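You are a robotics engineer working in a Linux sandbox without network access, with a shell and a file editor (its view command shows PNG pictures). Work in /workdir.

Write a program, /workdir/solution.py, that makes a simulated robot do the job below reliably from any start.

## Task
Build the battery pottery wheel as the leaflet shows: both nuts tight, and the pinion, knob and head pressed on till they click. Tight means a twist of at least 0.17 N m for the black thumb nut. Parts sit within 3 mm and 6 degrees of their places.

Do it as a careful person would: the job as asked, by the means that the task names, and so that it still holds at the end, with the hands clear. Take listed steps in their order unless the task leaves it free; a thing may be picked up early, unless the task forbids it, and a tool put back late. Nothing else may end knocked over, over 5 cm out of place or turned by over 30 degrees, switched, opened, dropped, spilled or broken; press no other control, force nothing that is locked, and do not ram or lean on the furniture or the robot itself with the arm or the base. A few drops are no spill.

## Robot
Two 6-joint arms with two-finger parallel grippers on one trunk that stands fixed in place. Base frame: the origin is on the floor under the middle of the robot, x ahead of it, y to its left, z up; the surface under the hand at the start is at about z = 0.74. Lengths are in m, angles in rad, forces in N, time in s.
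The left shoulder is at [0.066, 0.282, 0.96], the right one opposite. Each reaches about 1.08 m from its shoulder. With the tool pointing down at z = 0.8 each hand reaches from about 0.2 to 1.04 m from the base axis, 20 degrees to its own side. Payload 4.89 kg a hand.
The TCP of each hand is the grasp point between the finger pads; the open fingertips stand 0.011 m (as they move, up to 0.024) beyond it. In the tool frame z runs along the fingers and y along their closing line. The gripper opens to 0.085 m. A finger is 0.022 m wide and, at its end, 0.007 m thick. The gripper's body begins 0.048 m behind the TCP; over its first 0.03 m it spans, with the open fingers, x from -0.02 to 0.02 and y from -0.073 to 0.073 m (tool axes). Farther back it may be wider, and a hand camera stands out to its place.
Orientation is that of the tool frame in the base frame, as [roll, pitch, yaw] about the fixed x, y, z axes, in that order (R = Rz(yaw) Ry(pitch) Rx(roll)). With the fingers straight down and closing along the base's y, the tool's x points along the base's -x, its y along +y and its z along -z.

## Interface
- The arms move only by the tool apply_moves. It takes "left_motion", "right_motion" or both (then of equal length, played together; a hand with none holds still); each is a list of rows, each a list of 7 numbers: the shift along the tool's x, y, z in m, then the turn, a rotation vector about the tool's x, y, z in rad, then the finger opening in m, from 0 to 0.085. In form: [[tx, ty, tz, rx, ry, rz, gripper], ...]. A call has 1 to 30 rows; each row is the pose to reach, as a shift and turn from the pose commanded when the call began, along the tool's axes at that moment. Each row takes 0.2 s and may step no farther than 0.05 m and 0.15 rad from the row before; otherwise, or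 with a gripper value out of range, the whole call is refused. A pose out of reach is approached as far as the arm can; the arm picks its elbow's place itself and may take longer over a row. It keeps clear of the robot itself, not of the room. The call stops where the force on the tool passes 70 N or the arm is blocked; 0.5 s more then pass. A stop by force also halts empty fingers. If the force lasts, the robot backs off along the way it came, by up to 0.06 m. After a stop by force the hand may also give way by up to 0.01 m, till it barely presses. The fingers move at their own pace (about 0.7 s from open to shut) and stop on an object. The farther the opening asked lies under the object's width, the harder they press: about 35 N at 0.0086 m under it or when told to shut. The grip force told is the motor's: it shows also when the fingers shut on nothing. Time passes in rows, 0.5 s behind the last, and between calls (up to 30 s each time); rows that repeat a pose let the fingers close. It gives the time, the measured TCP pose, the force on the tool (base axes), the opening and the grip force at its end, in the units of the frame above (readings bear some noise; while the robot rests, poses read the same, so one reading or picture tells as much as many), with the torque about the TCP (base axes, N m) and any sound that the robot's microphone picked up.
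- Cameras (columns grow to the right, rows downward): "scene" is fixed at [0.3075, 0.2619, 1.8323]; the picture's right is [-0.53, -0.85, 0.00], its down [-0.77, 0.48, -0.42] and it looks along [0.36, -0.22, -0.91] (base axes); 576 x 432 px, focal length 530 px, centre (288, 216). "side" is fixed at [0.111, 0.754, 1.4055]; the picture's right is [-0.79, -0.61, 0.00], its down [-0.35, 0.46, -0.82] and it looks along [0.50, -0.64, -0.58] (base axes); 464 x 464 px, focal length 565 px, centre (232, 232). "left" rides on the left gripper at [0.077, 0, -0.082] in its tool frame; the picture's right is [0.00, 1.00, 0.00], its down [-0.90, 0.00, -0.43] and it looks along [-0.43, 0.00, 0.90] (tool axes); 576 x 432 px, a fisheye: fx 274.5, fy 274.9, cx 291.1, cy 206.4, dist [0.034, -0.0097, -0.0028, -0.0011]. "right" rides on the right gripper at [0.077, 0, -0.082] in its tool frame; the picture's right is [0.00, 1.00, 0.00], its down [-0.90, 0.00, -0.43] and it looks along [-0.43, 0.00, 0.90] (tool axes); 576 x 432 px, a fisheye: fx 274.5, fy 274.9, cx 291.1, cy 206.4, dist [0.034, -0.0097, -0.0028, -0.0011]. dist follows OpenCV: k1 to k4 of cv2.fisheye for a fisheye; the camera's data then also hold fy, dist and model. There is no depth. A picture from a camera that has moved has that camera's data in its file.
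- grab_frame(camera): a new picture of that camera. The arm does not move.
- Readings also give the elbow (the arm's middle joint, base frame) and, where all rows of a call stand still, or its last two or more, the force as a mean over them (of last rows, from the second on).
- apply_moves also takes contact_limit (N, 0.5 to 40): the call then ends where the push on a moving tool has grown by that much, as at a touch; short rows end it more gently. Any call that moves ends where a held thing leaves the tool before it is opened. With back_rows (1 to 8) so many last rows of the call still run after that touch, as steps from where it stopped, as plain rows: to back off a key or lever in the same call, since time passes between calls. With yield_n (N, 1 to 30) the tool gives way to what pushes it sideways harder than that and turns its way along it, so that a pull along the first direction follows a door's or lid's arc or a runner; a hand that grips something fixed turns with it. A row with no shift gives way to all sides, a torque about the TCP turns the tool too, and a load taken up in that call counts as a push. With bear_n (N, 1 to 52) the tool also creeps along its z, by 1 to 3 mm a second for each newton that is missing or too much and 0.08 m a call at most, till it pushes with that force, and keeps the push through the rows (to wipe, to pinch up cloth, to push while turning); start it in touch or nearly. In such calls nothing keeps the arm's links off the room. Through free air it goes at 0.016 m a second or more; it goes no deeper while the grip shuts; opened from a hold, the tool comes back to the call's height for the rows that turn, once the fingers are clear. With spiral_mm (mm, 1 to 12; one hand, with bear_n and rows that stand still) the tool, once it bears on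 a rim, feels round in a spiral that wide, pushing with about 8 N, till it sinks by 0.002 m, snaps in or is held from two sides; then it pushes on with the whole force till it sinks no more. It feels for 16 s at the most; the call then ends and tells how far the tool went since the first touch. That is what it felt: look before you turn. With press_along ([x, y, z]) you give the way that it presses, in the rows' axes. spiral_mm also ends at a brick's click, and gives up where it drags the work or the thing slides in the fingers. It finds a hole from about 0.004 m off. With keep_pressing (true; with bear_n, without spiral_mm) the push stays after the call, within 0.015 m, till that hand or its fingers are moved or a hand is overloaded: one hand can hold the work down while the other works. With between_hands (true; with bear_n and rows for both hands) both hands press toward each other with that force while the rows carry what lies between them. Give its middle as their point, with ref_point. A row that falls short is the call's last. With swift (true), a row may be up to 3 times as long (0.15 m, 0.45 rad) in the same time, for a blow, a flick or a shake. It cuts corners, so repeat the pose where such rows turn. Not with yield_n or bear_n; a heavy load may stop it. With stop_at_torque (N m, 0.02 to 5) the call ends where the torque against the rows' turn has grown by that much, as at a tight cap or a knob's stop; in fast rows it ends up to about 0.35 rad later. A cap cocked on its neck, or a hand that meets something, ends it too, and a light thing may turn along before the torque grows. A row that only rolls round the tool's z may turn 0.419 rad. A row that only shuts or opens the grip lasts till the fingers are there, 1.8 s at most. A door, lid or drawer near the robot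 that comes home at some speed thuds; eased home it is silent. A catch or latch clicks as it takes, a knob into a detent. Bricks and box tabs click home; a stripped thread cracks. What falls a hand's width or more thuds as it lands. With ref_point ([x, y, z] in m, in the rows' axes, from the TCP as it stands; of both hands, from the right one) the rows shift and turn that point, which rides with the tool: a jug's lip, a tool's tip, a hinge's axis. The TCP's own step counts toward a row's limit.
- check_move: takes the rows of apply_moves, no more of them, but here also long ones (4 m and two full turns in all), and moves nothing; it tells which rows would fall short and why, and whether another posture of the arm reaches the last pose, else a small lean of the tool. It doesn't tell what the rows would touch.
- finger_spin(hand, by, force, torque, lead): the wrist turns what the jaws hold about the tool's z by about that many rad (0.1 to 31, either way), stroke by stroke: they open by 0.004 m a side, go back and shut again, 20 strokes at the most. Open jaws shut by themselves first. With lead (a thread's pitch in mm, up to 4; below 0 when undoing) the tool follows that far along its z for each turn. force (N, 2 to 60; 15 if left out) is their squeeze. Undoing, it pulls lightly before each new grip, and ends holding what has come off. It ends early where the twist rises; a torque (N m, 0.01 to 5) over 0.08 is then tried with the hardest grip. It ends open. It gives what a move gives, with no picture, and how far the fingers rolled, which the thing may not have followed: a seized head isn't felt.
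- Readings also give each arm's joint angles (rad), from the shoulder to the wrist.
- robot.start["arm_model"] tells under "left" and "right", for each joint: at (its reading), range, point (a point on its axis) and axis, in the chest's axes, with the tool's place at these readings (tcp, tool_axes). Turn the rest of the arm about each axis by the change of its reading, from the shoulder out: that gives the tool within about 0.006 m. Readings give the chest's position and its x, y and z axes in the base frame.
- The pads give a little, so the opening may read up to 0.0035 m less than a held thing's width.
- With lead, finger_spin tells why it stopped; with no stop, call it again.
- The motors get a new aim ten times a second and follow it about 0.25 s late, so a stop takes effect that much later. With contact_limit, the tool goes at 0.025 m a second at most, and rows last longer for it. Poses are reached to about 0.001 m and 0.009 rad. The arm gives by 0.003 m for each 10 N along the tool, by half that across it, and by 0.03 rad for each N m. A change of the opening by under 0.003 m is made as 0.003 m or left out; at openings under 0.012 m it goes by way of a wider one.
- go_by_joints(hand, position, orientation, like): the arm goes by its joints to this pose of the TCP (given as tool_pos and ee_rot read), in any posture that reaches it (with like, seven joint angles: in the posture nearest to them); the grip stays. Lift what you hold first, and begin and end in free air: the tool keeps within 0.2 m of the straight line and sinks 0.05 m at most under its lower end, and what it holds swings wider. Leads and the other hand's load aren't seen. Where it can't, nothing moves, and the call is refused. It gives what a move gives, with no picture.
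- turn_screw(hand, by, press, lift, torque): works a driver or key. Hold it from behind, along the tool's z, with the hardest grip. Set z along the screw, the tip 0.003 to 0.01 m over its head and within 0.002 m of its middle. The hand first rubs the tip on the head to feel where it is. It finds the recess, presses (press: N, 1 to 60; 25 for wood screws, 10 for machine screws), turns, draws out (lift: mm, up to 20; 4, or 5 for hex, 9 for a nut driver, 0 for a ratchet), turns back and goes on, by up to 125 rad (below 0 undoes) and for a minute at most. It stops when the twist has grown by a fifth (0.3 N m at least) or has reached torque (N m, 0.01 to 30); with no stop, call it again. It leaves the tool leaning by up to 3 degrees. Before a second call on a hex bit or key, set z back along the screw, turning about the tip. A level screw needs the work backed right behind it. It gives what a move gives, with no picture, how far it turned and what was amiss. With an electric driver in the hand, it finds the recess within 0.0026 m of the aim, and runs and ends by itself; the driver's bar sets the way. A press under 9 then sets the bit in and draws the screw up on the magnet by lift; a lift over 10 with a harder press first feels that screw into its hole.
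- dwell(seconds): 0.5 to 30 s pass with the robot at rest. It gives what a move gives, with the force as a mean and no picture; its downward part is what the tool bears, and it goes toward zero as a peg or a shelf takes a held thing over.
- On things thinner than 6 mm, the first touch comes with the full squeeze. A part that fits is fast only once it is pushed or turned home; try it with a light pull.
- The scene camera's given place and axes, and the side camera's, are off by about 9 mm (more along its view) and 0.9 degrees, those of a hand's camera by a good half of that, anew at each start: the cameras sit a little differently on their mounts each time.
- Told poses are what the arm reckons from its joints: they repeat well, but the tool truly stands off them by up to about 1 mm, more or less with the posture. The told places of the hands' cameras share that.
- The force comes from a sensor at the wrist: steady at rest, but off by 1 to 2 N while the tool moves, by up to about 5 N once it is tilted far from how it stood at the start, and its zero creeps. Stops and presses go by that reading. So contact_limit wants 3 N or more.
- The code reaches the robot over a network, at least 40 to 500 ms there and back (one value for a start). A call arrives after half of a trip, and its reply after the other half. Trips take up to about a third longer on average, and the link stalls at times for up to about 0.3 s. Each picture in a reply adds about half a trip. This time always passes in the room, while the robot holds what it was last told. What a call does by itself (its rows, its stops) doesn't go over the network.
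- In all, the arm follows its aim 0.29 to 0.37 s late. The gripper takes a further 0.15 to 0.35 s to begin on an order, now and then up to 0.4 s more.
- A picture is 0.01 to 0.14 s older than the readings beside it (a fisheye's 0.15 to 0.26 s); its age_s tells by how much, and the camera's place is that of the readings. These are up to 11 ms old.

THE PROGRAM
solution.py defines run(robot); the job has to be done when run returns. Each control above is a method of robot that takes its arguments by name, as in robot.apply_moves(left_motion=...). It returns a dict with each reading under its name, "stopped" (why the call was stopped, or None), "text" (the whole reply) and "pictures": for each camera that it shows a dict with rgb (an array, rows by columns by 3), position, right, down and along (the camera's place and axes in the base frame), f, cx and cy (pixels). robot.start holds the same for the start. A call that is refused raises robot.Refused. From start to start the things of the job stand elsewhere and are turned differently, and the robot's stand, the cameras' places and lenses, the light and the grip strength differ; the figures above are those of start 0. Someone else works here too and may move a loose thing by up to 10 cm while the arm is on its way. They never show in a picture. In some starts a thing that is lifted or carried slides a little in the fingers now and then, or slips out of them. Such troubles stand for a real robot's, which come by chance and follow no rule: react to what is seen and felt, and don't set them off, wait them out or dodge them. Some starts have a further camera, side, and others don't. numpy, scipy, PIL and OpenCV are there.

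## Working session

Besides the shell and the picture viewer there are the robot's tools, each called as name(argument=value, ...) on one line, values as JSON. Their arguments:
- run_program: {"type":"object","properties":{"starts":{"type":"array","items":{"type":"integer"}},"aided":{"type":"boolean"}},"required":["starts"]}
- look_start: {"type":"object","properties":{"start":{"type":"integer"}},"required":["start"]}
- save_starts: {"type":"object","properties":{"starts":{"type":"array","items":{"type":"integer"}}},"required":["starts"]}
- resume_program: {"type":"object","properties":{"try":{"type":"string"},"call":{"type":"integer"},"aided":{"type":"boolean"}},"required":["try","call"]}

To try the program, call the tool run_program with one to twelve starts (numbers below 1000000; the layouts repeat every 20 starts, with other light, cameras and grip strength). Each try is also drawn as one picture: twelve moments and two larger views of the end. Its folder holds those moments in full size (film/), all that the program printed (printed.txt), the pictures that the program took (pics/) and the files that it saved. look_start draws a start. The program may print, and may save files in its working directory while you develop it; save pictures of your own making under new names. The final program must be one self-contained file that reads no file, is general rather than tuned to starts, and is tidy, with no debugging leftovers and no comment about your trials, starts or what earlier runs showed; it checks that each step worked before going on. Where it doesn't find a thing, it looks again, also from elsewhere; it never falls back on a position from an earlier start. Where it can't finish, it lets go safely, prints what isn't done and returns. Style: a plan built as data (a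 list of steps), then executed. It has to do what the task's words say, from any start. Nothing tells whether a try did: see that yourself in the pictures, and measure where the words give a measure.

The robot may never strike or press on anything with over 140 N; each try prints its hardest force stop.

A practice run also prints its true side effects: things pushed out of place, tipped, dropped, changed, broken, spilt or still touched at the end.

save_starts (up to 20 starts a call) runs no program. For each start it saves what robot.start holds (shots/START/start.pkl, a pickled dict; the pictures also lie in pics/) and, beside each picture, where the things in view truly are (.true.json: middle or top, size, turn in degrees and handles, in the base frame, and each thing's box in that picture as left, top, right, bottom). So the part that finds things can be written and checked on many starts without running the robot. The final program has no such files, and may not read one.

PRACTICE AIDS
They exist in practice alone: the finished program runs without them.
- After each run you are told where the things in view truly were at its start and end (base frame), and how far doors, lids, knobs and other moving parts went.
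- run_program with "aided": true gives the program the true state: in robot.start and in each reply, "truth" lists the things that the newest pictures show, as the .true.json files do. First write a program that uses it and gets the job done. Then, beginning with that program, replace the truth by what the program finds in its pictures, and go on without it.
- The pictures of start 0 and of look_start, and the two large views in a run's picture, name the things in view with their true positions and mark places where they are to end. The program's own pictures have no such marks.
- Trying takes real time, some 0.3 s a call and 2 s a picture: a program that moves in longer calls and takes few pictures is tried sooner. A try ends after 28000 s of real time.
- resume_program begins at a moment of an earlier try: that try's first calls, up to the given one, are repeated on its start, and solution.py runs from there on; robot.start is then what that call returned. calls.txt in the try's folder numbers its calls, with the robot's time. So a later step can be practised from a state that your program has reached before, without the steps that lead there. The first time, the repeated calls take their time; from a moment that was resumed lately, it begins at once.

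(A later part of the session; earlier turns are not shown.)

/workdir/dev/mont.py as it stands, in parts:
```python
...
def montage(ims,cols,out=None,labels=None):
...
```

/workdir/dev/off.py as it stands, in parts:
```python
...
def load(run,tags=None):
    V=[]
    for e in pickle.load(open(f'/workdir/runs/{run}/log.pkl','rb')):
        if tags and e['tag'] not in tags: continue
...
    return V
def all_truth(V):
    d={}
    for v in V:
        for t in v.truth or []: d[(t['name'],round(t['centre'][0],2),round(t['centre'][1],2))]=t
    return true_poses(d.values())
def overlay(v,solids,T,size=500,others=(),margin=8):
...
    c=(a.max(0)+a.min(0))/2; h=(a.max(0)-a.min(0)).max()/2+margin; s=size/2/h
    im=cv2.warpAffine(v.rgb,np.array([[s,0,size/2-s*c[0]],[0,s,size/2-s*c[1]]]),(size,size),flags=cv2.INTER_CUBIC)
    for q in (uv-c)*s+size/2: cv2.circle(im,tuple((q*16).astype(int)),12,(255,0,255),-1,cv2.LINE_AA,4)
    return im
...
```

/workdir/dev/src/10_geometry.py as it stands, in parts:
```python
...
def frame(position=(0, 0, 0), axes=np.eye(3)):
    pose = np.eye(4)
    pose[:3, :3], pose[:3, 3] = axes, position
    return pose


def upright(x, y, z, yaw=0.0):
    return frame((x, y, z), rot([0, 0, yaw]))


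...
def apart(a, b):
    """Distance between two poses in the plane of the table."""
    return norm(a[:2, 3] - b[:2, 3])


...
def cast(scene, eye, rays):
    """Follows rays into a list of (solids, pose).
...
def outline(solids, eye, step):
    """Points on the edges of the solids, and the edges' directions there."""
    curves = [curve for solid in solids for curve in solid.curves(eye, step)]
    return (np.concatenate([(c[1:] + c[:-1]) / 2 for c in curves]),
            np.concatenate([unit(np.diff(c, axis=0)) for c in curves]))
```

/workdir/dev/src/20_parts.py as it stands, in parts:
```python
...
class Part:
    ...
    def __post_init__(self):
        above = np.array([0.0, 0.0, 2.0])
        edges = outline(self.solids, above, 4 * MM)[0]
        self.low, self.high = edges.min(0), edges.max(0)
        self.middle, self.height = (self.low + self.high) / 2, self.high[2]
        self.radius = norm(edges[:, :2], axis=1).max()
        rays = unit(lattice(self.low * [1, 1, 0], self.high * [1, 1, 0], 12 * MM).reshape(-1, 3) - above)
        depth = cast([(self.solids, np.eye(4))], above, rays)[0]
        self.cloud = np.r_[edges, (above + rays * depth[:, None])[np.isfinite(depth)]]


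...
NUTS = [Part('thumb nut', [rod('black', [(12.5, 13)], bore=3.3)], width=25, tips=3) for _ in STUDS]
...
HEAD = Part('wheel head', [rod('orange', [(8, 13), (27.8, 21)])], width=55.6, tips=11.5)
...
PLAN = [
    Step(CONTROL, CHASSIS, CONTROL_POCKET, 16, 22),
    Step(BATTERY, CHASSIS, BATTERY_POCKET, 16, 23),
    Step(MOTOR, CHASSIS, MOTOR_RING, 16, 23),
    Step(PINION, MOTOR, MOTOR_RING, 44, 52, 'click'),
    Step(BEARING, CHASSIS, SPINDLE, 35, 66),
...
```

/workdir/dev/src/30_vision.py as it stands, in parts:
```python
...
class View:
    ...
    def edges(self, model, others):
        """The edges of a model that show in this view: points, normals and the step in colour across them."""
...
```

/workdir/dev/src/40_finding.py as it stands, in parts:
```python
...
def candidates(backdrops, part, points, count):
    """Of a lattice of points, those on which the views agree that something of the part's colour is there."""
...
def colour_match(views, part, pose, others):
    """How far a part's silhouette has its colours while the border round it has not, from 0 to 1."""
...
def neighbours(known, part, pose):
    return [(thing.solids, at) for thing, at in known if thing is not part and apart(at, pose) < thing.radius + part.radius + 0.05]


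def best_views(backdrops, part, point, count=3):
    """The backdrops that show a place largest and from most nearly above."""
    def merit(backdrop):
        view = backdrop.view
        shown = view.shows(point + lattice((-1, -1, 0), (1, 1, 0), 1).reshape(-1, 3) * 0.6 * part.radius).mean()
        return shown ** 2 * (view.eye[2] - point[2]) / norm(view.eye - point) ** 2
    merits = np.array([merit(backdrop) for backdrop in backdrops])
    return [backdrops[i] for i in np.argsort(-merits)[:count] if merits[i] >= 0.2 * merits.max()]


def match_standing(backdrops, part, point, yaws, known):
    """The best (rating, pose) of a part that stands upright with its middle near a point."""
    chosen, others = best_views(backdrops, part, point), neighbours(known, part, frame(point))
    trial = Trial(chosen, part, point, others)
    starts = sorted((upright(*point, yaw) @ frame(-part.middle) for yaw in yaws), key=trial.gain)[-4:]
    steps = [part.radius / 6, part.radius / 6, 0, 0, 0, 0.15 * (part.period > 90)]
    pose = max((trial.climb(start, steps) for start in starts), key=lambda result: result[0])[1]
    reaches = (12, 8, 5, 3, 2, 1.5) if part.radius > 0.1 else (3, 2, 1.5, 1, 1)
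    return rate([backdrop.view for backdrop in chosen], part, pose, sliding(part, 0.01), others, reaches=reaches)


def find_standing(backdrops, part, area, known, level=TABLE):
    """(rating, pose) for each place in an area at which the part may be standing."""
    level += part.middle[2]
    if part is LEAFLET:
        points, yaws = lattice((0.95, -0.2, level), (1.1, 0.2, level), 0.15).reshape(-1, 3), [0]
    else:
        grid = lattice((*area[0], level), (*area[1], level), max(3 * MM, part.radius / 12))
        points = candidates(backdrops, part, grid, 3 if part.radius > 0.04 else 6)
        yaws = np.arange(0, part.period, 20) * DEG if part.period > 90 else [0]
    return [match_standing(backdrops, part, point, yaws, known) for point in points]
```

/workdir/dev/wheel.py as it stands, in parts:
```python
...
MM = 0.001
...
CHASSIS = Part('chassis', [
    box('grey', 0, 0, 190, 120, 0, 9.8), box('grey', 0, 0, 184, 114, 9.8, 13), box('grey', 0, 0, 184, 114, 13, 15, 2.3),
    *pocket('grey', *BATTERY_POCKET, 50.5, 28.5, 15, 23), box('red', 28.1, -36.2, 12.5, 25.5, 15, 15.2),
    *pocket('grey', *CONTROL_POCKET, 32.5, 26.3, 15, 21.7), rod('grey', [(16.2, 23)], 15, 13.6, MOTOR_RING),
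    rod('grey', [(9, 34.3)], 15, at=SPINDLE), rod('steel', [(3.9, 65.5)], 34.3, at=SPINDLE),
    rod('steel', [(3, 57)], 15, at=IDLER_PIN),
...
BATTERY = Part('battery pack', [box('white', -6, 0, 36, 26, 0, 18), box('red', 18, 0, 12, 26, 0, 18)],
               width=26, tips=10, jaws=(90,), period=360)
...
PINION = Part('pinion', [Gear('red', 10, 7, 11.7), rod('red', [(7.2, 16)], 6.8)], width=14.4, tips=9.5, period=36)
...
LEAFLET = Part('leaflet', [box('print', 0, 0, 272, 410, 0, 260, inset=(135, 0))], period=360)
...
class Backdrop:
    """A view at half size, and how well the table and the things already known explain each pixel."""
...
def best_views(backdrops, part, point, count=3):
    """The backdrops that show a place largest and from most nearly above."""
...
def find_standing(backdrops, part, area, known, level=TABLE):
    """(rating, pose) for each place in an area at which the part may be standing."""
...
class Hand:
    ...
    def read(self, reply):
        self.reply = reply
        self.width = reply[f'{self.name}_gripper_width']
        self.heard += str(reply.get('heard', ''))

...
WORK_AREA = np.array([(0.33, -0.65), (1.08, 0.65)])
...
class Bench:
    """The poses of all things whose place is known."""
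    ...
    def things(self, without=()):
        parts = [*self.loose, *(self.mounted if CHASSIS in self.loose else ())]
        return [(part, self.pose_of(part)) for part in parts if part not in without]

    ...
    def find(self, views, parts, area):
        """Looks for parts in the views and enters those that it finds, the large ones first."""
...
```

```bash
cd /workdir; cat dev/src/70_builder.py
```

```text
# ---------------------------------------------------------------- what stands where

WORK_AREA = np.array([(0.33, -0.65), (1.08, 0.65)])
SURE = 0.11                 # least rating at which a part counts as seen


class Bench:
    """The poses of all things whose place is known."""

    def __init__(self):
        self.loose = {}         # in the base frame; the chassis and the leaflet are among them
        self.mounted = {}       # in the frame of the chassis

    def pose_of(self, part):
        return self.loose[CHASSIS] @ self.mounted[part] if part in self.mounted else self.loose[part]

    def things(self, without=()):
        parts = [*self.loose, *(self.mounted if CHASSIS in self.loose else ())]
        return [(part, self.pose_of(part)) for part in parts if part not in without]

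    def points(self, without=()):
        """Points on everything that a hand could run into."""
        return np.concatenate([np.zeros((0, 3))] + [carry(pose, part.cloud) for part, pose in self.things(without)])

    def sight(self, views, part, spread, **options):
        """(rating, pose) of a part near its known pose."""
        pose = self.pose_of(part)
        return rate(views, part, pose, spread, neighbours(self.things(), part, pose), **options)

    def sight_wheel(self, views, others=()):
        """Measures where the chassis with all its parts stands; tells whether it is about where it was."""
        model = [(part.solids, self.pose_of(part)) for part in (CHASSIS, *self.mounted)]
        pose, support = fit(views, model, sliding(CHASSIS, 0.004, 0.05), others, reaches=(6, 4, 2.5, 1.5, 1, 1))
        note('chassis', support, inv(self.loose[CHASSIS]) @ pose)
        if support > 0.2:
            self.loose[CHASSIS] = pose
        return support > 0.2

    def gone(self, views):
        """The loose things whose places these views show well, but without them."""
        gone = []
        for part, pose in list(self.loose.items()):
            others = neighbours(self.things(), part, pose)
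            points = carry(pose, part.cloud[::5])
            good = [view for view in views if view.shows(points, () if part is CHASSIS else others).mean() > 0.85
                    and unit(view.eye - pose[:3, 3])[2] > 0.7]
            if not good or part is LEAFLET:
                continue
            if part is CHASSIS:
                there = self.sight_wheel(good)
            else:
                rating, pose = self.sight(good, part, sliding(part, 0.003))
                there = rating > 0.6 * SURE
                note('stock', part.name, rating) if rating < 0.2 else None
            if not there:
                gone.append(part)
        return gone

    def find(self, views, parts, area):
        """Looks for parts in the views and enters those that it finds, the large ones first."""
        for group in ([CHASSIS], [LEAFLET], [part for part in parts if part not in (CHASSIS, LEAFLET)]):
            group = [part for part in group if part in parts]
            known = self.things()
            backdrops = [Backdrop(view, known) for view in views] if group else []
            matches = []
            for part in group:
                if part is CHASSIS and COVER in self.mounted:
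                    found = find_standing(backdrops, COVER, area, known, TABLE + self.mounted[COVER][2, 3])
                    found = [(rating, pose @ inv(self.mounted[COVER])) for rating, pose in found]
                else:
                    found = find_standing(backdrops, part, area, known)
                matches += [(rating, part, pose) for rating, pose in found if rating > SURE]
            for rating, part, pose in sorted(matches, key=lambda match: -match[0]):
                middle = carry(pose, part.middle)
                taken = any(norm(carry(at, thing.middle) - middle) < 12 * MM for thing, at in self.loose.items())
                if part not in self.loose and not taken:
                    self.loose[part] = pose
                    note('found', part.name, rating, pose)

    def spots(self, part):
        """Free places on the table for a part, as (x, y, room round it)."""
        points = self.points([part])[:, :2]
        grid = lattice(*WORK_AREA, 0.02).reshape(-1, 2)
        grid = grid[[cv2.pointPolygonTest(self.table_top, tuple(point), True) > part.radius for point in grid]]
        return np.c_[grid, cKDTree(points).query(grid)[0] - part.radius]


# ---------------------------------------------------------------- doing the job

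TRIES = 6
CARRY_HEIGHT = TABLE + 0.08     # clears every loose part
NUT_TORQUE = 0.24


class Builder:
    def __init__(self, robot):
        self.robot = robot
        self.hands = [Hand(robot, name) for name in ('left', 'right')]
        self.bench = Bench()
        self.load = None

    # Moving about.

    def travel(self, hand, target):
        """Goes to a pose by the lowest way that is clear, with the other hand out of the way."""
        for other in self.hands:
            if other is not hand and target is not hand.rest and apart(other.pose, other.rest) > 0.02:
                self.travel(other, other.rest)
        points = self.bench.points()
        bodies = [(gripper(max(hand.opening, hand.width)) + CAMERA_AND_WRIST, np.eye(4))]
        below = 25 * MM
        if hand.load:
            part, held = hand.load
            bodies.append(([box('black', *part.middle[:2] / MM, *(part.high - part.low)[:2] / MM, 0, part.height / MM)], held))
            below = max(below, hand.pose[2, 3] - carry(hand.pose @ held, part.cloud)[:, 2].min())
        lowest = max(hand.pose[2, 3], target[2, 3], CARRY_HEIGHT + below if apart(hand.pose, target) > 0.015 else 0)
        best = (-np.inf, None)
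        for height in lowest + np.arange(0, 0.2, 0.02):
            corners = [hand.nearest_reached(raised(pose, height - pose[2, 3])) for pose in (hand.pose, target)]
            way = corners[:1] + hand.between(*corners, step=0.015)
            room = min(clearance(boxes, pose @ offset, points) for pose in way for boxes, offset in bodies)
            best = max(best, (room, corners), key=lambda choice: choice[0])
            if room > 15 * MM:
                break
        stops = [pose for pose, end in zip(best[1], (hand.pose, target)) if norm(pose - end) > 1e-6]
        hand.go(*stops, target, step=0.028 if hand.load else 0.047)

    # Looking.

    def calibrate(self, hand, views):
        """Finds how the hand's camera sits on its mount, with further views of the chassis from three sides."""
        middle = raised(self.bench.loose[CHASSIS], 15 * MM)[:3, 3]
        outward = np.arctan2(*(middle - hand.shoulder)[1::-1])
        for turn, lean in ((-75, -10), (0, 20), (75, 0)):
            axes = tool_axes(outward + turn * DEG, lean * DEG)
            self.travel(hand, hand.nearest_reached(frame(middle - axes @ [-0.018, 0, 0.117], axes)))
            views.append(hand.look())
        pose, support = fit(views, [(CHASSIS.solids, self.bench.loose[CHASSIS])], [0.01, 0.01, MM, 0, 0, 0.1],
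                            reaches=(10, 8, 6, 4, 3, 2, 1.5, 1, 1), mount_spread=[0.005, 0.005, 0.01, 0.012, 0.012, 0.012])
        note('calibrated', hand.name, support, inv(views[0].told) @ views[0].pose, pose[2, 3] - TABLE)
        if support < 0.4:
            raise Trouble('the chassis did not stay where it was seen')
        error = pose[2, 3] - TABLE
        hand.mount, hand.height_error = inv(views[0].told) @ views[0].pose, hand.height_error + error
        hand.pose, self.bench.loose[CHASSIS] = raised(hand.pose, -error), raised(pose, -error)
        for view in views:
            view.pose = raised(view.pose, -error)

    def sweep(self, hand, shift=0.0):
        """Views of a hand's half of the table from high up."""
        views = []
        for x, y in ((0.57, 0.4), (0.78, 0.4), (0.78, 0.12), (0.57, 0.12)):
            self.travel(hand, frame((x - shift, (y - 2 * shift) * hand.side, 1.04), tool_axes(5 * shift)))
            views.append(hand.look())
        return views

    def survey(self):
        """Calibrates both cameras and finds everything on the table."""
        views = []
        for hand in self.hands:
            for attempt in range(3):
                own = self.sweep(hand, 0.03 * attempt)
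                self.bench.loose.pop(CHASSIS, None)
                self.bench.find(own, [CHASSIS, LEAFLET] if LEAFLET not in self.bench.loose else [CHASSIS], WORK_AREA)
                if CHASSIS in self.bench.loose and self.attempt(self.calibrate, hand, own):
                    break
            else:
                raise Trouble('the chassis was not found')
            views += own
        self.bench.loose.pop(LEAFLET, None)
        self.bench.find(views, self.missing() + [LEAFLET], WORK_AREA)
        feet = np.concatenate([carry(pose, part.cloud) for part, pose in self.bench.things([LEAFLET])])
        self.bench.table_top = cv2.convexHull(feet[:, :2].astype(np.float32))

    def missing(self):
        parts = [CHASSIS] + [step.part for step in PLAN]
        return [part for part in parts if part not in self.bench.loose and part not in self.bench.mounted]

    def update(self, views, area):
        for part in self.bench.gone(views):
            note('gone', part.name)
            del self.bench.loose[part]
        self.bench.find(views, self.missing(), area)

    def search(self, wanted, near=None):
        """Looks for missing things, round a place and then all over the table, until the wanted ones are found."""
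        if near is not None:
            hand = min(self.hands, key=lambda hand: norm(hand.shoulder[:2] - near) + 0.1 * (apart(hand.pose, hand.rest) < 0.02))
            hand.opening = WIDE_OPEN
            outward, views = np.arctan2(*(near - hand.shoulder[:2])[::-1]), []
            for turn in (-60, 0, 60):
                axes = tool_axes(outward + turn * DEG)
                self.travel(hand, hand.nearest_reached(frame((*near - 0.03 * axes[:2, 0], TABLE + 0.19), axes)))
                views.append(hand.look())
            self.update(views, near + [[-0.2], [0.2]])
        for attempt in range(2):
            if not set(wanted) & set(self.missing()):
                return
            for hand in self.hands:
                hand.opening = WIDE_OPEN
            self.update([view for hand in self.hands for view in self.sweep(hand, 0.04 * attempt)], WORK_AREA)
        for part in set(wanted) & set(self.missing()):
            raise Hopeless(f'the {part.name} was not found')

    # Handling.

    def take(self, hand, part, grip):
        """Looks at a part from close by, grips it and measures how it sits in the fingers."""
        bench = self.bench
        rise = part.height - part.tips * MM + HOVER
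        hand.opening = part.width * MM + FINGER_ROOM
        self.travel(hand, raised(grip, rise))
        view = hand.look()
        rating, pose = bench.sight([view], part, sliding(part, 0.005), reaches=(6, 4, 2.5, 1.5, 1, 1))
        note('see ' + part.name, rating, inv(bench.loose[part]) @ pose, show=(view, part, pose))
        if rating < 0.6 * SURE:
            raise Lost(part, bench.loose.pop(part))
        grip = (pose if part.jaws else frame(pose[:3, 3], bench.loose[part][:3, :3])) @ inv(bench.loose[part]) @ grip
        bench.loose[part] = pose
        if hand.move(raised(grip, rise - HOVER / 2), grip, contact_limit=6) and hand.pose[2, 3] > grip[2, 3] + 2 * MM:
            raise Lost(part, bench.loose.pop(part))
        hand.set_opening(0)
        del bench.loose[part]
        if abs(hand.width - part.width * MM) > 3.5 * MM:
            raise Lost(part, pose)
        view = hand.look()
        pose, support = fit([view], [(part.solids, pose)], sliding(part, MM, 0.03), neighbours(bench.things(), part, pose))
        hand.load = part, inv(hand.pose) @ pose
        note('held', support, hand.width, hand.load[1], show=(view, part, pose))
        hand.go(raised(hand.pose, 0.02))

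    def release(self, hand, part):
        hand.load = None
        hand.set_opening(hand.width + FINGER_ROOM if hand.opening == 0 else hand.opening)
        hand.go(hand.nearest_reached(raised(hand.pose, part.height - part.tips * MM + HOVER)))

    def check_load(self, hand, view):
        """Whether the held part still sits in the fingers as it did."""
        part, held = hand.load
        pose = hand.pose @ held
        found, support = fit([view], [(part.solids, pose)], sliding(part, 0.003, 0), neighbours(self.bench.things(), part, pose),
                             reaches=(6, 4, 2.5, 1.5, 1, 1))
        note('load', support, inv(hand.pose) @ frame(found[:3, 3], hand.pose[:3, :3]) @ frame(-held[:3, 3]), show=(view, part, found))
        return apart(found, pose) < 1.2 * MM

    def put_down(self, hand, place):
        """Stands the held part on the table; `place` is the pose of the tool there."""
        part, held = hand.load
        self.travel(hand, raised(place, 25 * MM))
        hand.move(raised(place, -15 * MM), contact_limit=4)
        hand.check_hold()
        pose = hand.pose @ held
        self.bench.loose[part] = upright(*pose[:2, 3], TABLE, yaw_of(pose))
        self.release(hand, part)

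    def seat_for(self, step, held_pose):
        """Where the step's part has to go, turned as little as may be from the way that it is held."""
        part, seat = step.part, self.bench.loose[CHASSIS] @ step.seat
        if step.onto is not CHASSIS:
            home = next(earlier.seat for earlier in PLAN if earlier.part is step.onto)
            seat[:2, 3] = (self.bench.pose_of(step.onto) @ inv(home) @ step.seat)[:2, 3]
        wanted, yaw = yaw_of(seat), yaw_of(held_pose)
        if step.meshes:
            other = self.bench.pose_of(step.meshes)
            toward = np.arctan2(*(other - seat)[1::-1, 3])
            wanted = toward + part.period * (DEG / 2 - (yaw_of(other) - toward - np.pi) / step.meshes.period)
        if part.jaws or step.meshes:
            yaw += wrap(wanted - yaw, part.period * DEG)
        return upright(*seat[:3, 3], yaw)

    def way_to_seat(self, step, source, points):
        """The cheapest (cost, grip, tool pose at the seat, hand) for a step whose part stands at `source`."""
        leans = (0,) if step.finish == 'tighten' else LEANS
        target = self.bench.loose[CHASSIS] @ step.seat
        return min(((*best_grips(hand, step.part, source, target, step.rise, points, leans), hand) for hand in self.hands),
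                   key=lambda way: way[0])

    def bring_nearer(self, step):
        """Moves a part to a free place from which one hand can take it to its seat."""
        part, source, points = step.part, self.bench.loose[step.part], self.bench.points([step.part])
        spots = self.bench.spots(part)
        spots = spots[spots[:, 2] > 15 * MM]
        costs = (norm(spots[:, :2] - source[:2, 3], axis=1) + norm(spots[:, :2] - (0.6, 0), axis=1) * 1.5
                 - 6 * np.minimum(spots[:, 2], 0.05))
        for x, y, _ in spots[np.argsort(costs)[:40]]:
            spot = upright(x, y, TABLE, yaw_of(source))
            cost, grip, place, hand = min(((*best_grips(hand, part, source, spot, 25 * MM, points, LEANS), hand)
                                           for hand in self.hands), key=lambda way: way[0])
            if cost < np.inf and self.way_to_seat(step, spot, points)[0] < np.inf:
                note('relay', part.name, hand.name, x, y)
                self.take(hand, part, grip)
                self.put_down(hand, place)
                return
        raise Hopeless(f'no hand can take the {part.name} to its place')

    def line_up(self, hand, step, place):
        """Brings the held part over its seat; gives the seat as it is measured from there."""
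        part, held = hand.load
        hover = raised(self.seat_for(step, place @ held), step.rise) @ inv(held)
        wide = part.radius > 0.04
        self.travel(hand, hand.nearest_reached(raised(hover, 0.02) @ frame((-part.radius, 0, 0))) if wide else hover)
        view = hand.look()
        if not self.bench.sight_wheel([view], [(part.solids, hand.pose @ held)]):
            raise Lost(CHASSIS, self.bench.loose[CHASSIS])
        if wide:
            self.travel(hand, raised(self.seat_for(step, place @ held), step.rise) @ inv(held))
            view = hand.look()
        if not self.check_load(hand, view):
            raise Trouble(f'the {part.name} slid in the fingers')
        return self.seat_for(step, hand.pose @ held)

    def lower(self, hand, step, seat):
        """Lowers the held part until it rests on something; gives how high it is then over its seat."""
        part, held = hand.load
        home = seat @ inv(held)
        hand.go(raised(home, step.rise - GAP / 2))
        hand.move(raised(home, -2.5 * MM), contact_limit=8)
        hand.check_hold()
        note('down', inv(seat) @ hand.measured @ held)
        return hand.measured[2, 3] - home[2, 3]

    def press(self, hand, part):
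        """Presses a part on until it clicks."""
        for force in (22, 27):
            hand.play([hand.pose] * 6, bear_n=force)
            note('pressed', force, hand.heard)
            if 'snap' in hand.heard:
                return
        raise Hopeless(f'the {part.name} did not click')

    def tighten(self, hand):
        """Runs a nut down its stud and tightens it."""
        hand.load, hand.opening = None, hand.width + FINGER_ROOM
        for _ in range(5):
            hand.read(self.robot.finger_spin(hand=hand.name, by=25, force=20, torque=NUT_TORQUE, lead=1.0))
            hand.pose = hand.measured
            note('spun', hand.reply['fingers rolled'], hand.reply['stopped'])
            if hand.reply['stopped'] or len(hand.reply['text'].split('\n')) > 22:
                return

    def put_in(self, step):
        bench, part = self.bench, step.part
        if self.way_to_seat(step, bench.loose[part], bench.points([part]))[0] == np.inf:
            self.bring_nearer(step)
        cost, grip, place, hand = self.way_to_seat(step, bench.loose[part], bench.points([part]))
        note('way', part.name, hand.name, cost, lean_of(grip @ np.diag([1, -1, -1, 1])))
        hand.origin = grip
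        self.take(hand, part, grip)
        seat = self.line_up(hand, step, place)
        hand.heard = ''
        height = self.lower(hand, step, seat)
        if step.finish == 'click':
            self.press(hand, part)
        elif step.finish == 'tighten':
            self.tighten(hand)
        elif height > 2 * MM:
            hand.go(raised(hand.pose, step.rise - height))
            raise Trouble(f'the {part.name} did not go home')
        self.release(hand, part)
        view = hand.look()
        bench.mounted[part] = inv(bench.loose[CHASSIS]) @ seat
        bench.sight_wheel([view])
        rating, pose = bench.sight([view], part, sliding(part, 0.002))
        note('placed', rating, inv(bench.pose_of(part)) @ pose, show=(view, part, pose))
        bench.mounted[part] = inv(bench.loose[CHASSIS]) @ pose

    def attempt(self, action, *arguments):
        """Tries an action. After a trouble, frees the hands and finds what went astray."""
        try:
            action(*arguments)
            return True
        except Trouble as trouble:
            note('TROUBLE', trouble)
            for hand in self.hands:
                if hand.load:
                    self.attempt(self.put_down, hand, hand.origin)
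                elif hand.pose[2, 3] < TABLE + 0.15:
                    hand.set_opening(hand.width + FINGER_ROOM if hand.opening == 0 else hand.opening)
                    hand.go(hand.nearest_reached(raised(hand.pose, 0.06)))
            if isinstance(trouble, Lost):
                self.search([trouble.part], trouble.near)
            return False

    def carry_out(self, step):
        for _ in range(TRIES):
            self.search([CHASSIS, step.part])
            if self.attempt(self.put_in, step):
                return
        raise Hopeless(f'the {step.part.name} could not be put in')


def run(robot):
    builder = Builder(robot)
    builder.survey()
    for step in PLAN:
        builder.carry_out(step)
    for hand in builder.hands:
        builder.travel(hand, hand.rest)
```

```bash
cd /workdir; cat dev/harness.py dev/off.py dev/mont.py dev/build.sh tmp/d.py; cat solution.py
```

```text
"""Development wrapper: logs notes, calls and views."""
import os; os.environ['OMP_NUM_THREADS']=os.environ['OPENBLAS_NUM_THREADS']='1'
import sys,pickle,time,traceback; sys.path.insert(0,'/workdir/dev')
import off, wheel, numpy as np, cv2
from off import six
STATE={'clock':0,'n':0,'pics':0,'truth':{}}
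def fmt(a):
    if isinstance(a,np.ndarray): return str((six(a) if a.shape==(4,4) else a).round(1)).replace('  ',' ').replace('  ',' ')
    if isinstance(a,float): return f'{a:.4g}' if abs(a)<0.1 else f'{a:.2f}'
    return str(a)[:70]
def note(*a,show=None):
    with open('notes.txt','a') as f: f.write(f"[{STATE['n']} {STATE['clock']:.0f}s p{STATE['pics']}] "+' '.join(fmt(x) for x in a)+'\n')
    if show:
        os.makedirs('ov',exist_ok=True); v,p,T=show
        cv2.imwrite(f"ov/{STATE['pics']:03d}_{p.name.replace(' ','')}.jpg",off.overlay(v,p.solids,T,300,margin=14)[...,::-1])
wheel.note=note
class Spy:
    def __init__(s,r): s.r=r; s.start=r.start; s.Refused=r.Refused; s.see(r.start)
    def see(s,o):
        for t in o.get('truth') or []: STATE['truth'][t['name'] if 'nut' not in t['name'] else (round(t['centre'][0],2),round(t['centre'][1],2))]=t
    def __getattr__(s,n):
        def call(**k):
            o=getattr(s.r,n)(**k); STATE['n']+=1; STATE['clock']=o.get('clock',STATE['clock']); s.see(o)
            if n=='grab_frame': STATE['pics']+=1; STATE['last']=o.get('truth')
            else:
                h='left' if 'left_motion' in k or k.get('hand')=='left' else 'right'
                extra=[l for l in o['text'].split('\n') if not l.startswith(('left','right','chest','clock'))]
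                ks=[x for x in o if not x.startswith(('left','right','chest')) and x not in('clock','text','stopped','pictures','truth')]
                with open('calls.log','a') as f: f.write(f"[{STATE['n']} {STATE['clock']:.1f}] {n} {h} { {a:(b if 'motion' not in a else len(b)) for a,b in k.items()} } p={o[h+'_tool_pos']} F={o[h+'_force']} M={o[h+'_wrist_torque']} w={o[h+'_gripper_width']} g={o[h+'_finger_force']} {extra} {ks}\n")
            return o
        return call
VIEWS=[]
_look=wheel.Hand.look
def look(self):
    v=_look(self)
    if self.load:
        for t in STATE.get('last') or []:
            if (off.NAMES.get(t['name']) is self.load[0] or 'nut' in t['name'] and 'nut' in self.load[0].name) and t['centre'][2]>0.75 and np.linalg.norm(t['centre']-v.tool[:3,3])<0.08:
                note('   truth in hand',(wheel.carry(np.linalg.inv(v.tool),t['centre'])-wheel.carry(self.load[1],self.load[0].middle))*1000,'tilt',t.get('tilt'))
    VIEWS.append(dict(n=STATE['pics'],call=STATE['n'],hand=self.name,pose=v.pose,told=v.told,tool=v.tool,w=self.width,focal=v.focal,centre=v.centre,dist=v.distortion,truth=STATE.get('last'))); return v
wheel.Hand.look=look
def run(robot,body=None):
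    t0=time.time(); c0=time.process_time()
    try: (body or wheel.run)(Spy(robot))
    except Exception: traceback.print_exc(file=sys.stdout,limit=-4)
    pickle.dump(VIEWS,open('views.pkl','wb'))
    print('sim',STATE['clock'],'real',round(time.time()-t0),'cpu',round(time.process_time()-c0),'pics',STATE['pics'])
import os; os.environ['OMP_NUM_THREADS']=os.environ['OPENBLAS_NUM_THREADS']='1'
import sys,pickle,glob,time; sys.path.insert(0,'/workdir/dev')
import wheel
from wheel import *
from mont import montage
np.set_printoptions(suppress=True,precision=2,linewidth=170)
NAMES={'wheel chassis':CHASSIS,'battery pack':BATTERY,'blue speed control':CONTROL,'motor':MOTOR,'black spacer sleeve':SLEEVE,'brass thrust bearing':BEARING,'yellow idler gear':IDLER,'spindle gear':SPINDLE_GEAR,'green wheel cover':COVER,'purple slip pan':PAN,'teal guide post':POST,'teal guide arm':GUIDE_ARM,'red pinion':PINION,'white speed knob':KNOB}
def true_poses(truth):
    out={}; nuts=list(NUTS)
    for t in truth:
        if t['name']=='black thumb nut':
            if not nuts: continue
            p=nuts.pop(0)
        elif t['name'] in NAMES: p=NAMES[t['name']]
        else: continue
        T=upright(*t['centre'][:2],t['foot_top_z'][0],np.radians(t['yaw']))
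        if p is GUIDE_ARM: T=T@frame((-0.0227,0,0))
        out[p]=T
    return out
def load(run,tags=None):
    V=[]
    for e in pickle.load(open(f'/workdir/runs/{run}/log.pkl','rb')):
        if tags and e['tag'] not in tags: continue
        v=View(e['cam'],told_pose(e['cam']),np.eye(4),frame(e['mp'],e['mR']),min(e['w'],0.085)); v.tag=e['tag']; v.hand=e['hand']; v.truth=e['truth']; V.append(v)
    return V
def all_truth(V):
    d={}
    for v in V:
        for t in v.truth or []: d[(t['name'],round(t['centre'][0],2),round(t['centre'][1],2))]=t
    return true_poses(d.values())
def overlay(v,solids,T,size=500,others=(),margin=8):
    p,n,_=v.edges([(solids,T)],others); uv=v.project(p); a=v.project(carry(T,outline(solids,np.array([0,0,1.]),0.004)[0]))
    c=(a.max(0)+a.min(0))/2; h=(a.max(0)-a.min(0)).max()/2+margin; s=size/2/h
    im=cv2.warpAffine(v.rgb,np.array([[s,0,size/2-s*c[0]],[0,s,size/2-s*c[1]]]),(size,size),flags=cv2.INTER_CUBIC)
    for q in (uv-c)*s+size/2: cv2.circle(im,tuple((q*16).astype(int)),12,(255,0,255),-1,cv2.LINE_AA,4)
    return im
def six(T): return np.r_[T[:3,3],turn_of(T)]*1000
import sys, cv2, numpy as np
def montage(ims,cols,out=None,labels=None):
    h=max(i.shape[0] for i in ims); w=max(i.shape[1] for i in ims); rows=(len(ims)+cols-1)//cols
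    W=np.zeros((h*rows,w*cols,3),np.uint8)
    for k,i in enumerate(ims):
        if i.ndim==2: i=np.dstack([i]*3)
        y,x=h*(k//cols),w*(k%cols); W[y:y+i.shape[0],x:x+i.shape[1]]=i
        if labels: cv2.putText(W,str(labels[k]),(x+3,y+14),0,0.45,(0,255,255),1,cv2.LINE_AA)
    if out: cv2.imwrite(out,W[...,::-1])
    return W
if __name__=='__main__':
    cols=int(sys.argv[1]); sc=float(sys.argv[2]); fs=sys.argv[3:]
    montage([cv2.resize(cv2.imread(f)[...,::-1],None,fx=sc,fy=sc,interpolation=cv2.INTER_AREA if sc<1 else cv2.INTER_CUBIC) for f in fs],cols,'/workdir/tmp/a.png',[f.split('/')[-1][:-4] for f in fs])
#!/bin/sh
cat /workdir/dev/src/[0-9]*.py > /workdir/dev/wheel.py
import sys; sys.path.insert(0,'/workdir/dev')
from off import *
M=pickle.load(open('tmp/mounts.pkl','rb'))
for k in map(int,sys.argv[1:]):
    R={}
    wheel.note=lambda *a,**kw: R.__setitem__(a[1]+str(len(R)),round(float(a[2]),2)) if a[0]=='found' else print(*a[:3])
    V=load(f'006_start{k}'); tr=all_truth(V); t0=time.time()
    b=Bench(); b.find([v for v in V if v.hand=='right' and v.tag=='survey'],[CHASSIS,LEAFLET],WORK_AREA); print(k,R); R.clear()
    for v in V: v.pose=v.told@M[k,v.hand]
    b=Bench(); b.find(V,[CHASSIS,LEAFLET]+[s.part for s in PLAN],WORK_AREA)
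    print(k,len(b.loose),R,'worst',max((round(min(apart(b.loose[p],tr[q]) for q in tr if q.name==p.name)*1000,1),p.name) for p in tr if p in b.loose),six(b.loose[LEAFLET])[[0,1,5]],round(time.time()-t0))
    print('gone',[p.name for p in b.gone(V)])
import sys; sys.path.insert(0,'/workdir/dev')
import harness, wheel, off
from wheel import *
def body(robot):
    b=Builder(robot); b.loose=off.true_poses(harness.STATE['truth'].values())
    b.survey()
    b.loose={**off.true_poses(harness.STATE['truth'].values()),CHASSIS:b.loose[CHASSIS]}
    print(len(b.loose))
    v=View(robot.start['pictures']['left'],np.eye(4),np.eye(4),np.eye(4),0.085)
    c=robot.start['pictures']['scene']; r=c['rgb'].astype(float)
    m=((r[...,0]>220)&(r[...,1]<150)&(r[...,1]>70)&(r[...,2]<100)).astype(np.uint8)
    n,l,st,ce=cv2.connectedComponentsWithStats(m); u=ce[1+st[1:,4].argmax()]
    d=c['along']+c['right']*(u[0]-c['cx'])/c['f']+c['down']*(u[1]-c['cy'])/c['f']; p=c['position']+d*(0.761-c['position'][2])/d[2]
    b.loose[HEAD]=upright(p[0],p[1],TABLE); h=b.hands[1]
    b.travel(h,frame((p[0],p[1],0.9),tool_axes(0)))
    b.loose[HEAD]=fit([h.look()],[(HEAD.solids,b.loose[HEAD])],sliding(HEAD,0.03),reaches=(30,20,10,5,3,2))[0]
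    for step in PLAN: b.put_in(step)
    for hand in b.hands: b.travel(hand,hand.rest)
def run(robot): harness.run(robot,body)
```

View /workdir/start0/pics/000_scene.png

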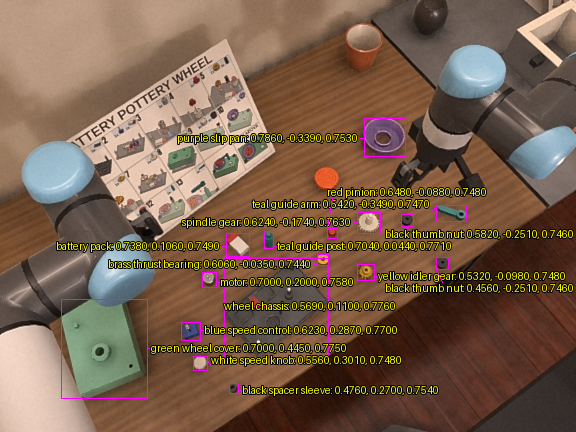

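```bash
cd /workdir; ls runs/007_start0 runs/002_start0/pics; cat runs/007_start0/calls.log | grep -i -A1 spin | cut -c1-600 | head -30; cat shots/3/pics/*scene*.true.json | head -c 1500
```

```text
runs/002_start0/pics:
000_left.json
000_left.png
000_right.json
000_right.png
000_scene.json
000_scene.png
000_side.json
000_side.png
002_left.json
002_left.png
004_left.json
004_left.png
007_left.json
007_left.png
009_left.json
009_left.png
011_left.json
011_left.png
014_left.json
014_left.png
016_left.json
016_left.png
018_left.json
018_left.png
021_left.json
021_left.png
023_left.json
023_left.png
025_left.json
025_left.png
028_left.json
028_left.png
030_left.json
030_left.png
032_left.json
032_left.png
035_left.json
035_left.png

runs/007_start0:
calls.log
calls.txt
film
film.png
notes.txt
ov
pics
printed.txt
solution.py
views.pkl
[200 419.6] finger_spin right {'hand': 'right', 'by': 25, 'force': 20, 'torque': 0.25, 'lead': 1.0} p=[0.5161, 0.184, 0.837] F=[-0.1, 0.3, 0.6] M=[-0.06, -0.03, 0.0] w=0.0372 g=0.0 ['fingers rolled: 18.326', 'strokes: 7'] ['fingers rolled', 'strokes']
[201 484.8] finger_spin right {'hand': 'right', 'by': 25, 'force': 20, 'torque': 0.25, 'lead': 1.0} p=[0.516, 0.1841, 0.8352] F=[-0.1, -0.1, 0.6] M=[0.0, -0.04, -0.01] w=0.0372 g=0.1 ['fingers rolled: 15.708', 'strokes: 6'] ['fingers rolled', 'strokes']
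[202 485.9] apply_moves right {'right_motion': 1} p=[0.516, 0.1841, 0.8352] F=[-0.3, 0.0, 1.0] M=[-0.02, -0.06, 0.0] w=0.0372 g=0.1 [] []
--
[216 574.1] finger_spin right {'hand': 'right', 'by': 25, 'force': 20, 'torque': 0.25, 'lead': 1.0} p=[0.6228, 0.0341, 0.836] F=[-0.2, 0.0, 1.0] M=[-0.01, -0.05, 0.0] w=0.038 g=0.1 ['fingers rolled: 18.151', 'strokes: 7'] ['fingers rolled', 'strokes']
[217 639.1] finger_spin right {'hand': 'right', 'by': 25, 'force': 20, 'torque': 0.25, 'lead': 1.0} p=[0.6236, 0.034, 0.8346] F=[-0.5, 0.2, 0.5] M=[-0.03, -0.09, -0.02] w=0.038 g=0.0 ['fingers rolled: 15.882', 'strokes: 6'] ['fingers rolled', 'strokes']
[218 640.3] apply_moves right {'right_motion': 1} p=[0.6236, 0.034, 0.8346] F=[-0.3, 0.0, 0.7] M=[-0.01, -0.08, -0.02] w=0.038 g=0.1 [] []
{"time_s": 0.0, "things": [{"name": "wheel chassis", "centre": [0.725, 0.042, 0.776], "size": [0.19, 0.12, 0.072], "yaw": -93.0, "tilt": 0, "foot_top_z": [0.74, 0.812], "box": [263, 194, 331, 277]}, {"name": "battery pack", "centre": [0.678, 0.383, 0.749], "size": [0.048, 0.026, 0.018], "yaw": -9.0, "tilt": 0, "foot_top_z": [0.74, 0.758], "box": [312, 109, 331, 126]}, {"name": "blue speed control", "centre": [0.608, 0.236, 0.77], "size": [0.03, 0.024, 0.06], "yaw": 95.0, "tilt": 0, "foot_top_z": [0.74, 0.799], "box": [275, 148, 286, 163]}, {"name": "motor", "centre": [0.763, 0.197, 0.758], "size": [0.026, 0.026, 0.036], "yaw": 106.0, "tilt": 0, "foot_top_z": [0.74, 0.776], "box": [325, 180, 335, 192]}, {"name": "black spacer sleeve", "centre": [0.655, 0.193, 0.754], "size": [0.015, 0.015, 0.028], "yaw": -89.0, "tilt": 0, "foot_top_z": [0.74, 0.768], "box": [289, 170, 295, 179]}, {"name": "brass thrust bearing", "centre": [0.874, 0.099, 0.744], "size": [0.024, 0.024, 0.009], "yaw": 80.0, "tilt": 0, "foot_top_z":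 [0.74, 0.749], "box": [352, 229, 362, 238]}, {"name": "yellow idler gear", "centre": [0.535, -0.045, 0.748], "size": [0.036, 0.036, 0.016], "yaw": 92.0, "tilt": 0, "foot_top_z": [0.74, 0.756], "box": [213, 235, 226, 248]}, {"name": "spindle gear", "centre": [0.688, -0.255, 0.763], "size": [0.052, 0.052, 0.047], "yaw": -123.0, "tilt": 0, "foot_top_z": [0.74, 0.787], "box": [235, 329, 256, 350]}, {"name": "green wheel cover", "centre": [0.855, 0.409, 0.775], "size": [0.1
```

```bash
cd /workdir; cat > tmp/e.py <<'EOF'
import sys; sys.path.insert(0,'/workdir/dev')
from off import *
M=pickle.load(open('tmp/mounts.pkl','rb'))
wheel.note=lambda *a,**kw: None
ims=[];lab=[]
for k in (1,3,4,5):
    V=load(f'006_start{k}'); tr=all_truth(V)
    for v in V: v.pose=v.told@M[k,v.hand]
    b=Bench(); b.find(V,[CHASSIS,LEAFLET],WORK_AREA)
    known=b.things(); B=[Backdrop(v,known) for v in V]
    for part in (PINION,BATTERY):
        F=sorted(find_standing(B,part,WORK_AREA,known),key=lambda m:-m[0])
        print(k,part.name,[(round(r,2),round(apart(p,tr[part])*1000)) for r,p in F])
        for r,p in F[:3]:
            v=best_views(B,part,p[:3,3])[0].view
            ims.append(overlay(v,part.solids,p,200)); lab.append(f'{k} {r:.2f} {apart(p,tr[part])*1000:.0f}')
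montage(ims,6,'tmp/a.png',lab)
EOF
python tmp/e.py
```

```text
1 pinion [(np.float64(0.25), 0), (np.float64(0.2), 193), (np.float64(0.06), 401), (np.float64(0.01), 115), (np.float64(0.01), 80)]
1 battery pack [(np.float64(0.14), 11), (np.float64(0.04), 743), (np.float64(0.03), 190), (np.float64(0.01), 901), (np.float64(0.01), 503), (np.float64(0.0), 378)]
3 pinion [(np.float64(0.28), 328), (np.float64(0.17), 1), (np.float64(0.05), 159), (np.float64(0.02), 461), (np.float64(0.01), 903)]
3 battery pack [(np.float64(0.26), 0), (np.float64(0.04), 636), (np.float64(0.03), 204), (np.float64(0.02), 353), (np.float64(0.01), 626), (np.float64(0.01), 456)]
4 pinion [(np.float64(0.31), 287), (np.float64(0.15), 1), (np.float64(0.04), 189), (np.float64(0.01), 884)]
4 battery pack [(np.float64(0.31), 1), (np.float64(0.03), 197), (np.float64(0.02), 293), (np.float64(0.02), 295), (np.float64(0.02), 555), (np.float64(0.01), 291)]
5 pinion [(np.float64(0.36), 187), (np.float64(0.24), 1), (np.float64(0.06), 71), (np.float64(0.02), 340), (np.float64(0.01), 302)]
5 battery pack [(np.float64(0.27), 1), (np.float64(0.03), 501), (np.float64(0.03), 90), (np.float64(0.03), 146), (np.float64(0.01), 413), (np.float64(0.01), 130)]
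```

View /workdir/tmp/a.png

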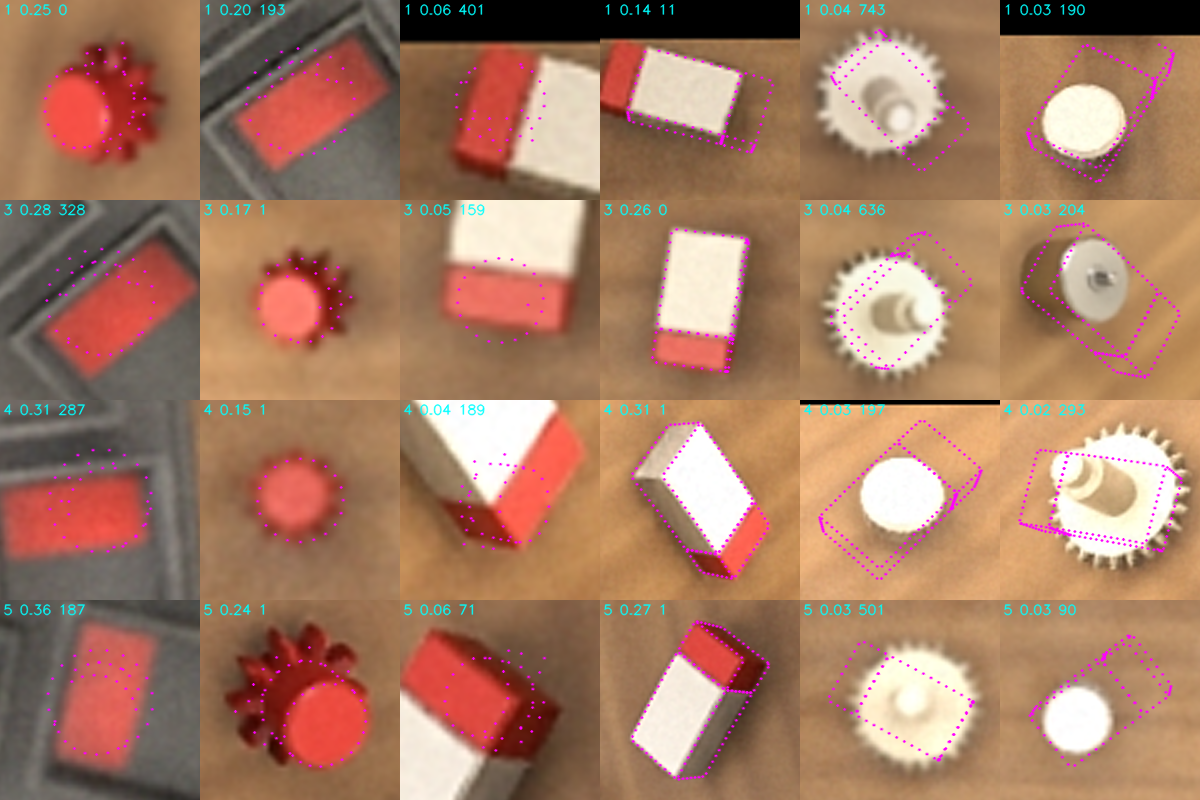

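```bash
cd /workdir; python - <<'EOF'
import re
p='dev/src/40_finding.py'; s=open(p).read()
s=s.replace("""    starts = sorted((upright(*point, yaw) @ frame(-part.middle) for yaw in yaws), key=trial.gain)[-4:]""",
"""    starts = sorted((upright(*point, yaw) @ frame(-part.core) for yaw in yaws), key=trial.gain)[-4:]""")
s=s.replace("""    level += part.middle[2]
""","""    level += part.core[2]
""")
s=s.replace("""        points = candidates(backdrops, part, grid, 3 if part.radius > 0.04 else 6)
""","""        points = candidates(backdrops, part, grid, 3 if part.radius > 0.04 else 6)
        points = [point for point in points if not covered(point, known)]
""")
s=s.replace("""def best_views(""","""def covered(point, known):
    \"\"\"Whether a known thing stands over a point or on it.\"\"\"
    scene = [(part.solids, pose) for part, pose in known]
    return cast(scene, point + [0, 0, 1], np.array([[0, 0, -1.0]]))[0][0] < 1


def best_views(""")
open(p,'w').write(s)
p='dev/src/20_parts.py'; s=open(p).read()
s=s.replace("""        self.radius = norm(edges[:, :2], axis=1).max()
""","""        self.radius = norm(edges[:, :2], axis=1).max()
        self.core = np.array([*outline(self.solids[:1], above, MM)[0].mean(0)[:2], self.middle[2]])
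""")
open(p,'w').write(s)
EOF
dev/build.sh; cat > tmp/e.py <<'EOF'
import sys; sys.path.insert(0,'/workdir/dev')
from off import *
M=pickle.load(open('tmp/mounts.pkl','rb'))
wheel.note=lambda *a,**kw: None
rows=[]
for k in map(int,sys.argv[1:]):
    V=load(f'006_start{k}'); tr=all_truth(V)
    for v in V: v.pose=v.told@M[k,v.hand]
    b=Bench(); b.find(V,[CHASSIS,LEAFLET],WORK_AREA)
    known=b.things(); B=[Backdrop(v,known) for v in V]
    for part in [s.part for s in PLAN if s.part is not NUTS[1]]:
        F=sorted(find_standing(B,part,WORK_AREA,known),key=lambda m:-m[0])
        for i,(r,p) in enumerate(F):
            vs=[x.view for x in best_views(B,part,p[:3,3])]
            c=colour_match(vs,part,p,neighbours(known,part,p))
            ok=i==0 if part is HEAD else min(apart(p,tr[q]) for q in tr if q.name==part.name)<0.004
            rows.append((k,part.name,ok,r/max(c,1e-6),c))
pickle.dump(rows,open(f'tmp/rows{sys.argv[1]}.pkl','wb'))
EOF
python tmp/e.py 0 1 2 & python tmp/e.py 3 4 5; wait; python - <<'EOF'
import pickle
R=pickle.load(open('/workdir/tmp/rows0.pkl','rb'))+pickle.load(open('/workdir/tmp/rows3.pkl','rb'))
for n in dict.fromkeys(r[1] for r in R):
    f=lambda L:' '.join(f'{r[3]:.2f}*{r[4]:.2f}' for r in L)
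    T=sorted([r for r in R if r[1]==n and r[2]],key=lambda r:r[3]*r[4]); W=sorted([r for r in R if r[1]==n and not r[2]],key=lambda r:-r[3]*r[4])
    print(f'{n:15s}',len(T),f(T[:3]),' | ',f(W[:3]))
EOF
```

```text
speed control   6 0.49*0.64 0.51*0.63 0.55*0.62  |  0.18*0.30 0.20*0.25 0.14*0.34
battery pack    6 0.61*0.42 0.63*0.41 0.65*0.42  |  0.31*0.18 0.16*0.34 0.19*0.22
motor           6 0.41*0.27 0.48*0.24 0.53*0.30  |  0.31*0.39 0.23*0.35 0.23*0.34
pinion          6 0.21*0.72 0.24*0.73 0.33*0.73  |  0.17*0.55 0.14*0.47 0.13*0.49
thrust bearing  6 0.44*0.50 0.45*0.82 0.48*0.82  |  0.24*0.37 0.24*0.32 0.19*0.36
spacer sleeve   6 0.52*0.73 0.61*0.67 0.59*0.74  |  0.24*0.41 0.22*0.44 0.22*0.43
idler gear      6 0.29*0.60 0.40*0.60 0.38*0.74  |  0.09*0.49 0.09*0.47 0.08*0.51
spindle gear    6 0.40*0.29 0.39*0.41 0.41*0.40  |  0.08*0.38 0.06*0.40 0.05*0.44
cover           6 0.55*0.92 0.60*0.92 0.66*0.91  |  0.22*0.26 0.21*0.26 0.19*0.27
speed knob      6 0.49*0.38 0.47*0.41 0.58*0.42  |  0.30*0.38 0.17*0.38 0.18*0.37
thumb nut       12 0.53*0.70 0.50*0.75 0.56*0.71  |  0.21*0.41 0.13*0.55 0.16*0.44
slip pan        6 0.44*0.92 0.53*0.92 0.51*0.94  |  0.04*0.09 0.04*0.09 0.03*0.10
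wheel head      6 0.33*0.56 0.44*0.42 0.38*0.72  |  0.16*0.35 0.15*0.25 0.14*0.24
guide post      6 0.57*0.60 0.50*0.83 0.69*0.62  |  0.19*0.40 0.21*0.30 0.21*0.29
guide arm       6 0.62*0.50 0.62*0.50 0.65*0.69  |  0.35*0.58 0.27*0.59 0.19*0.43
```

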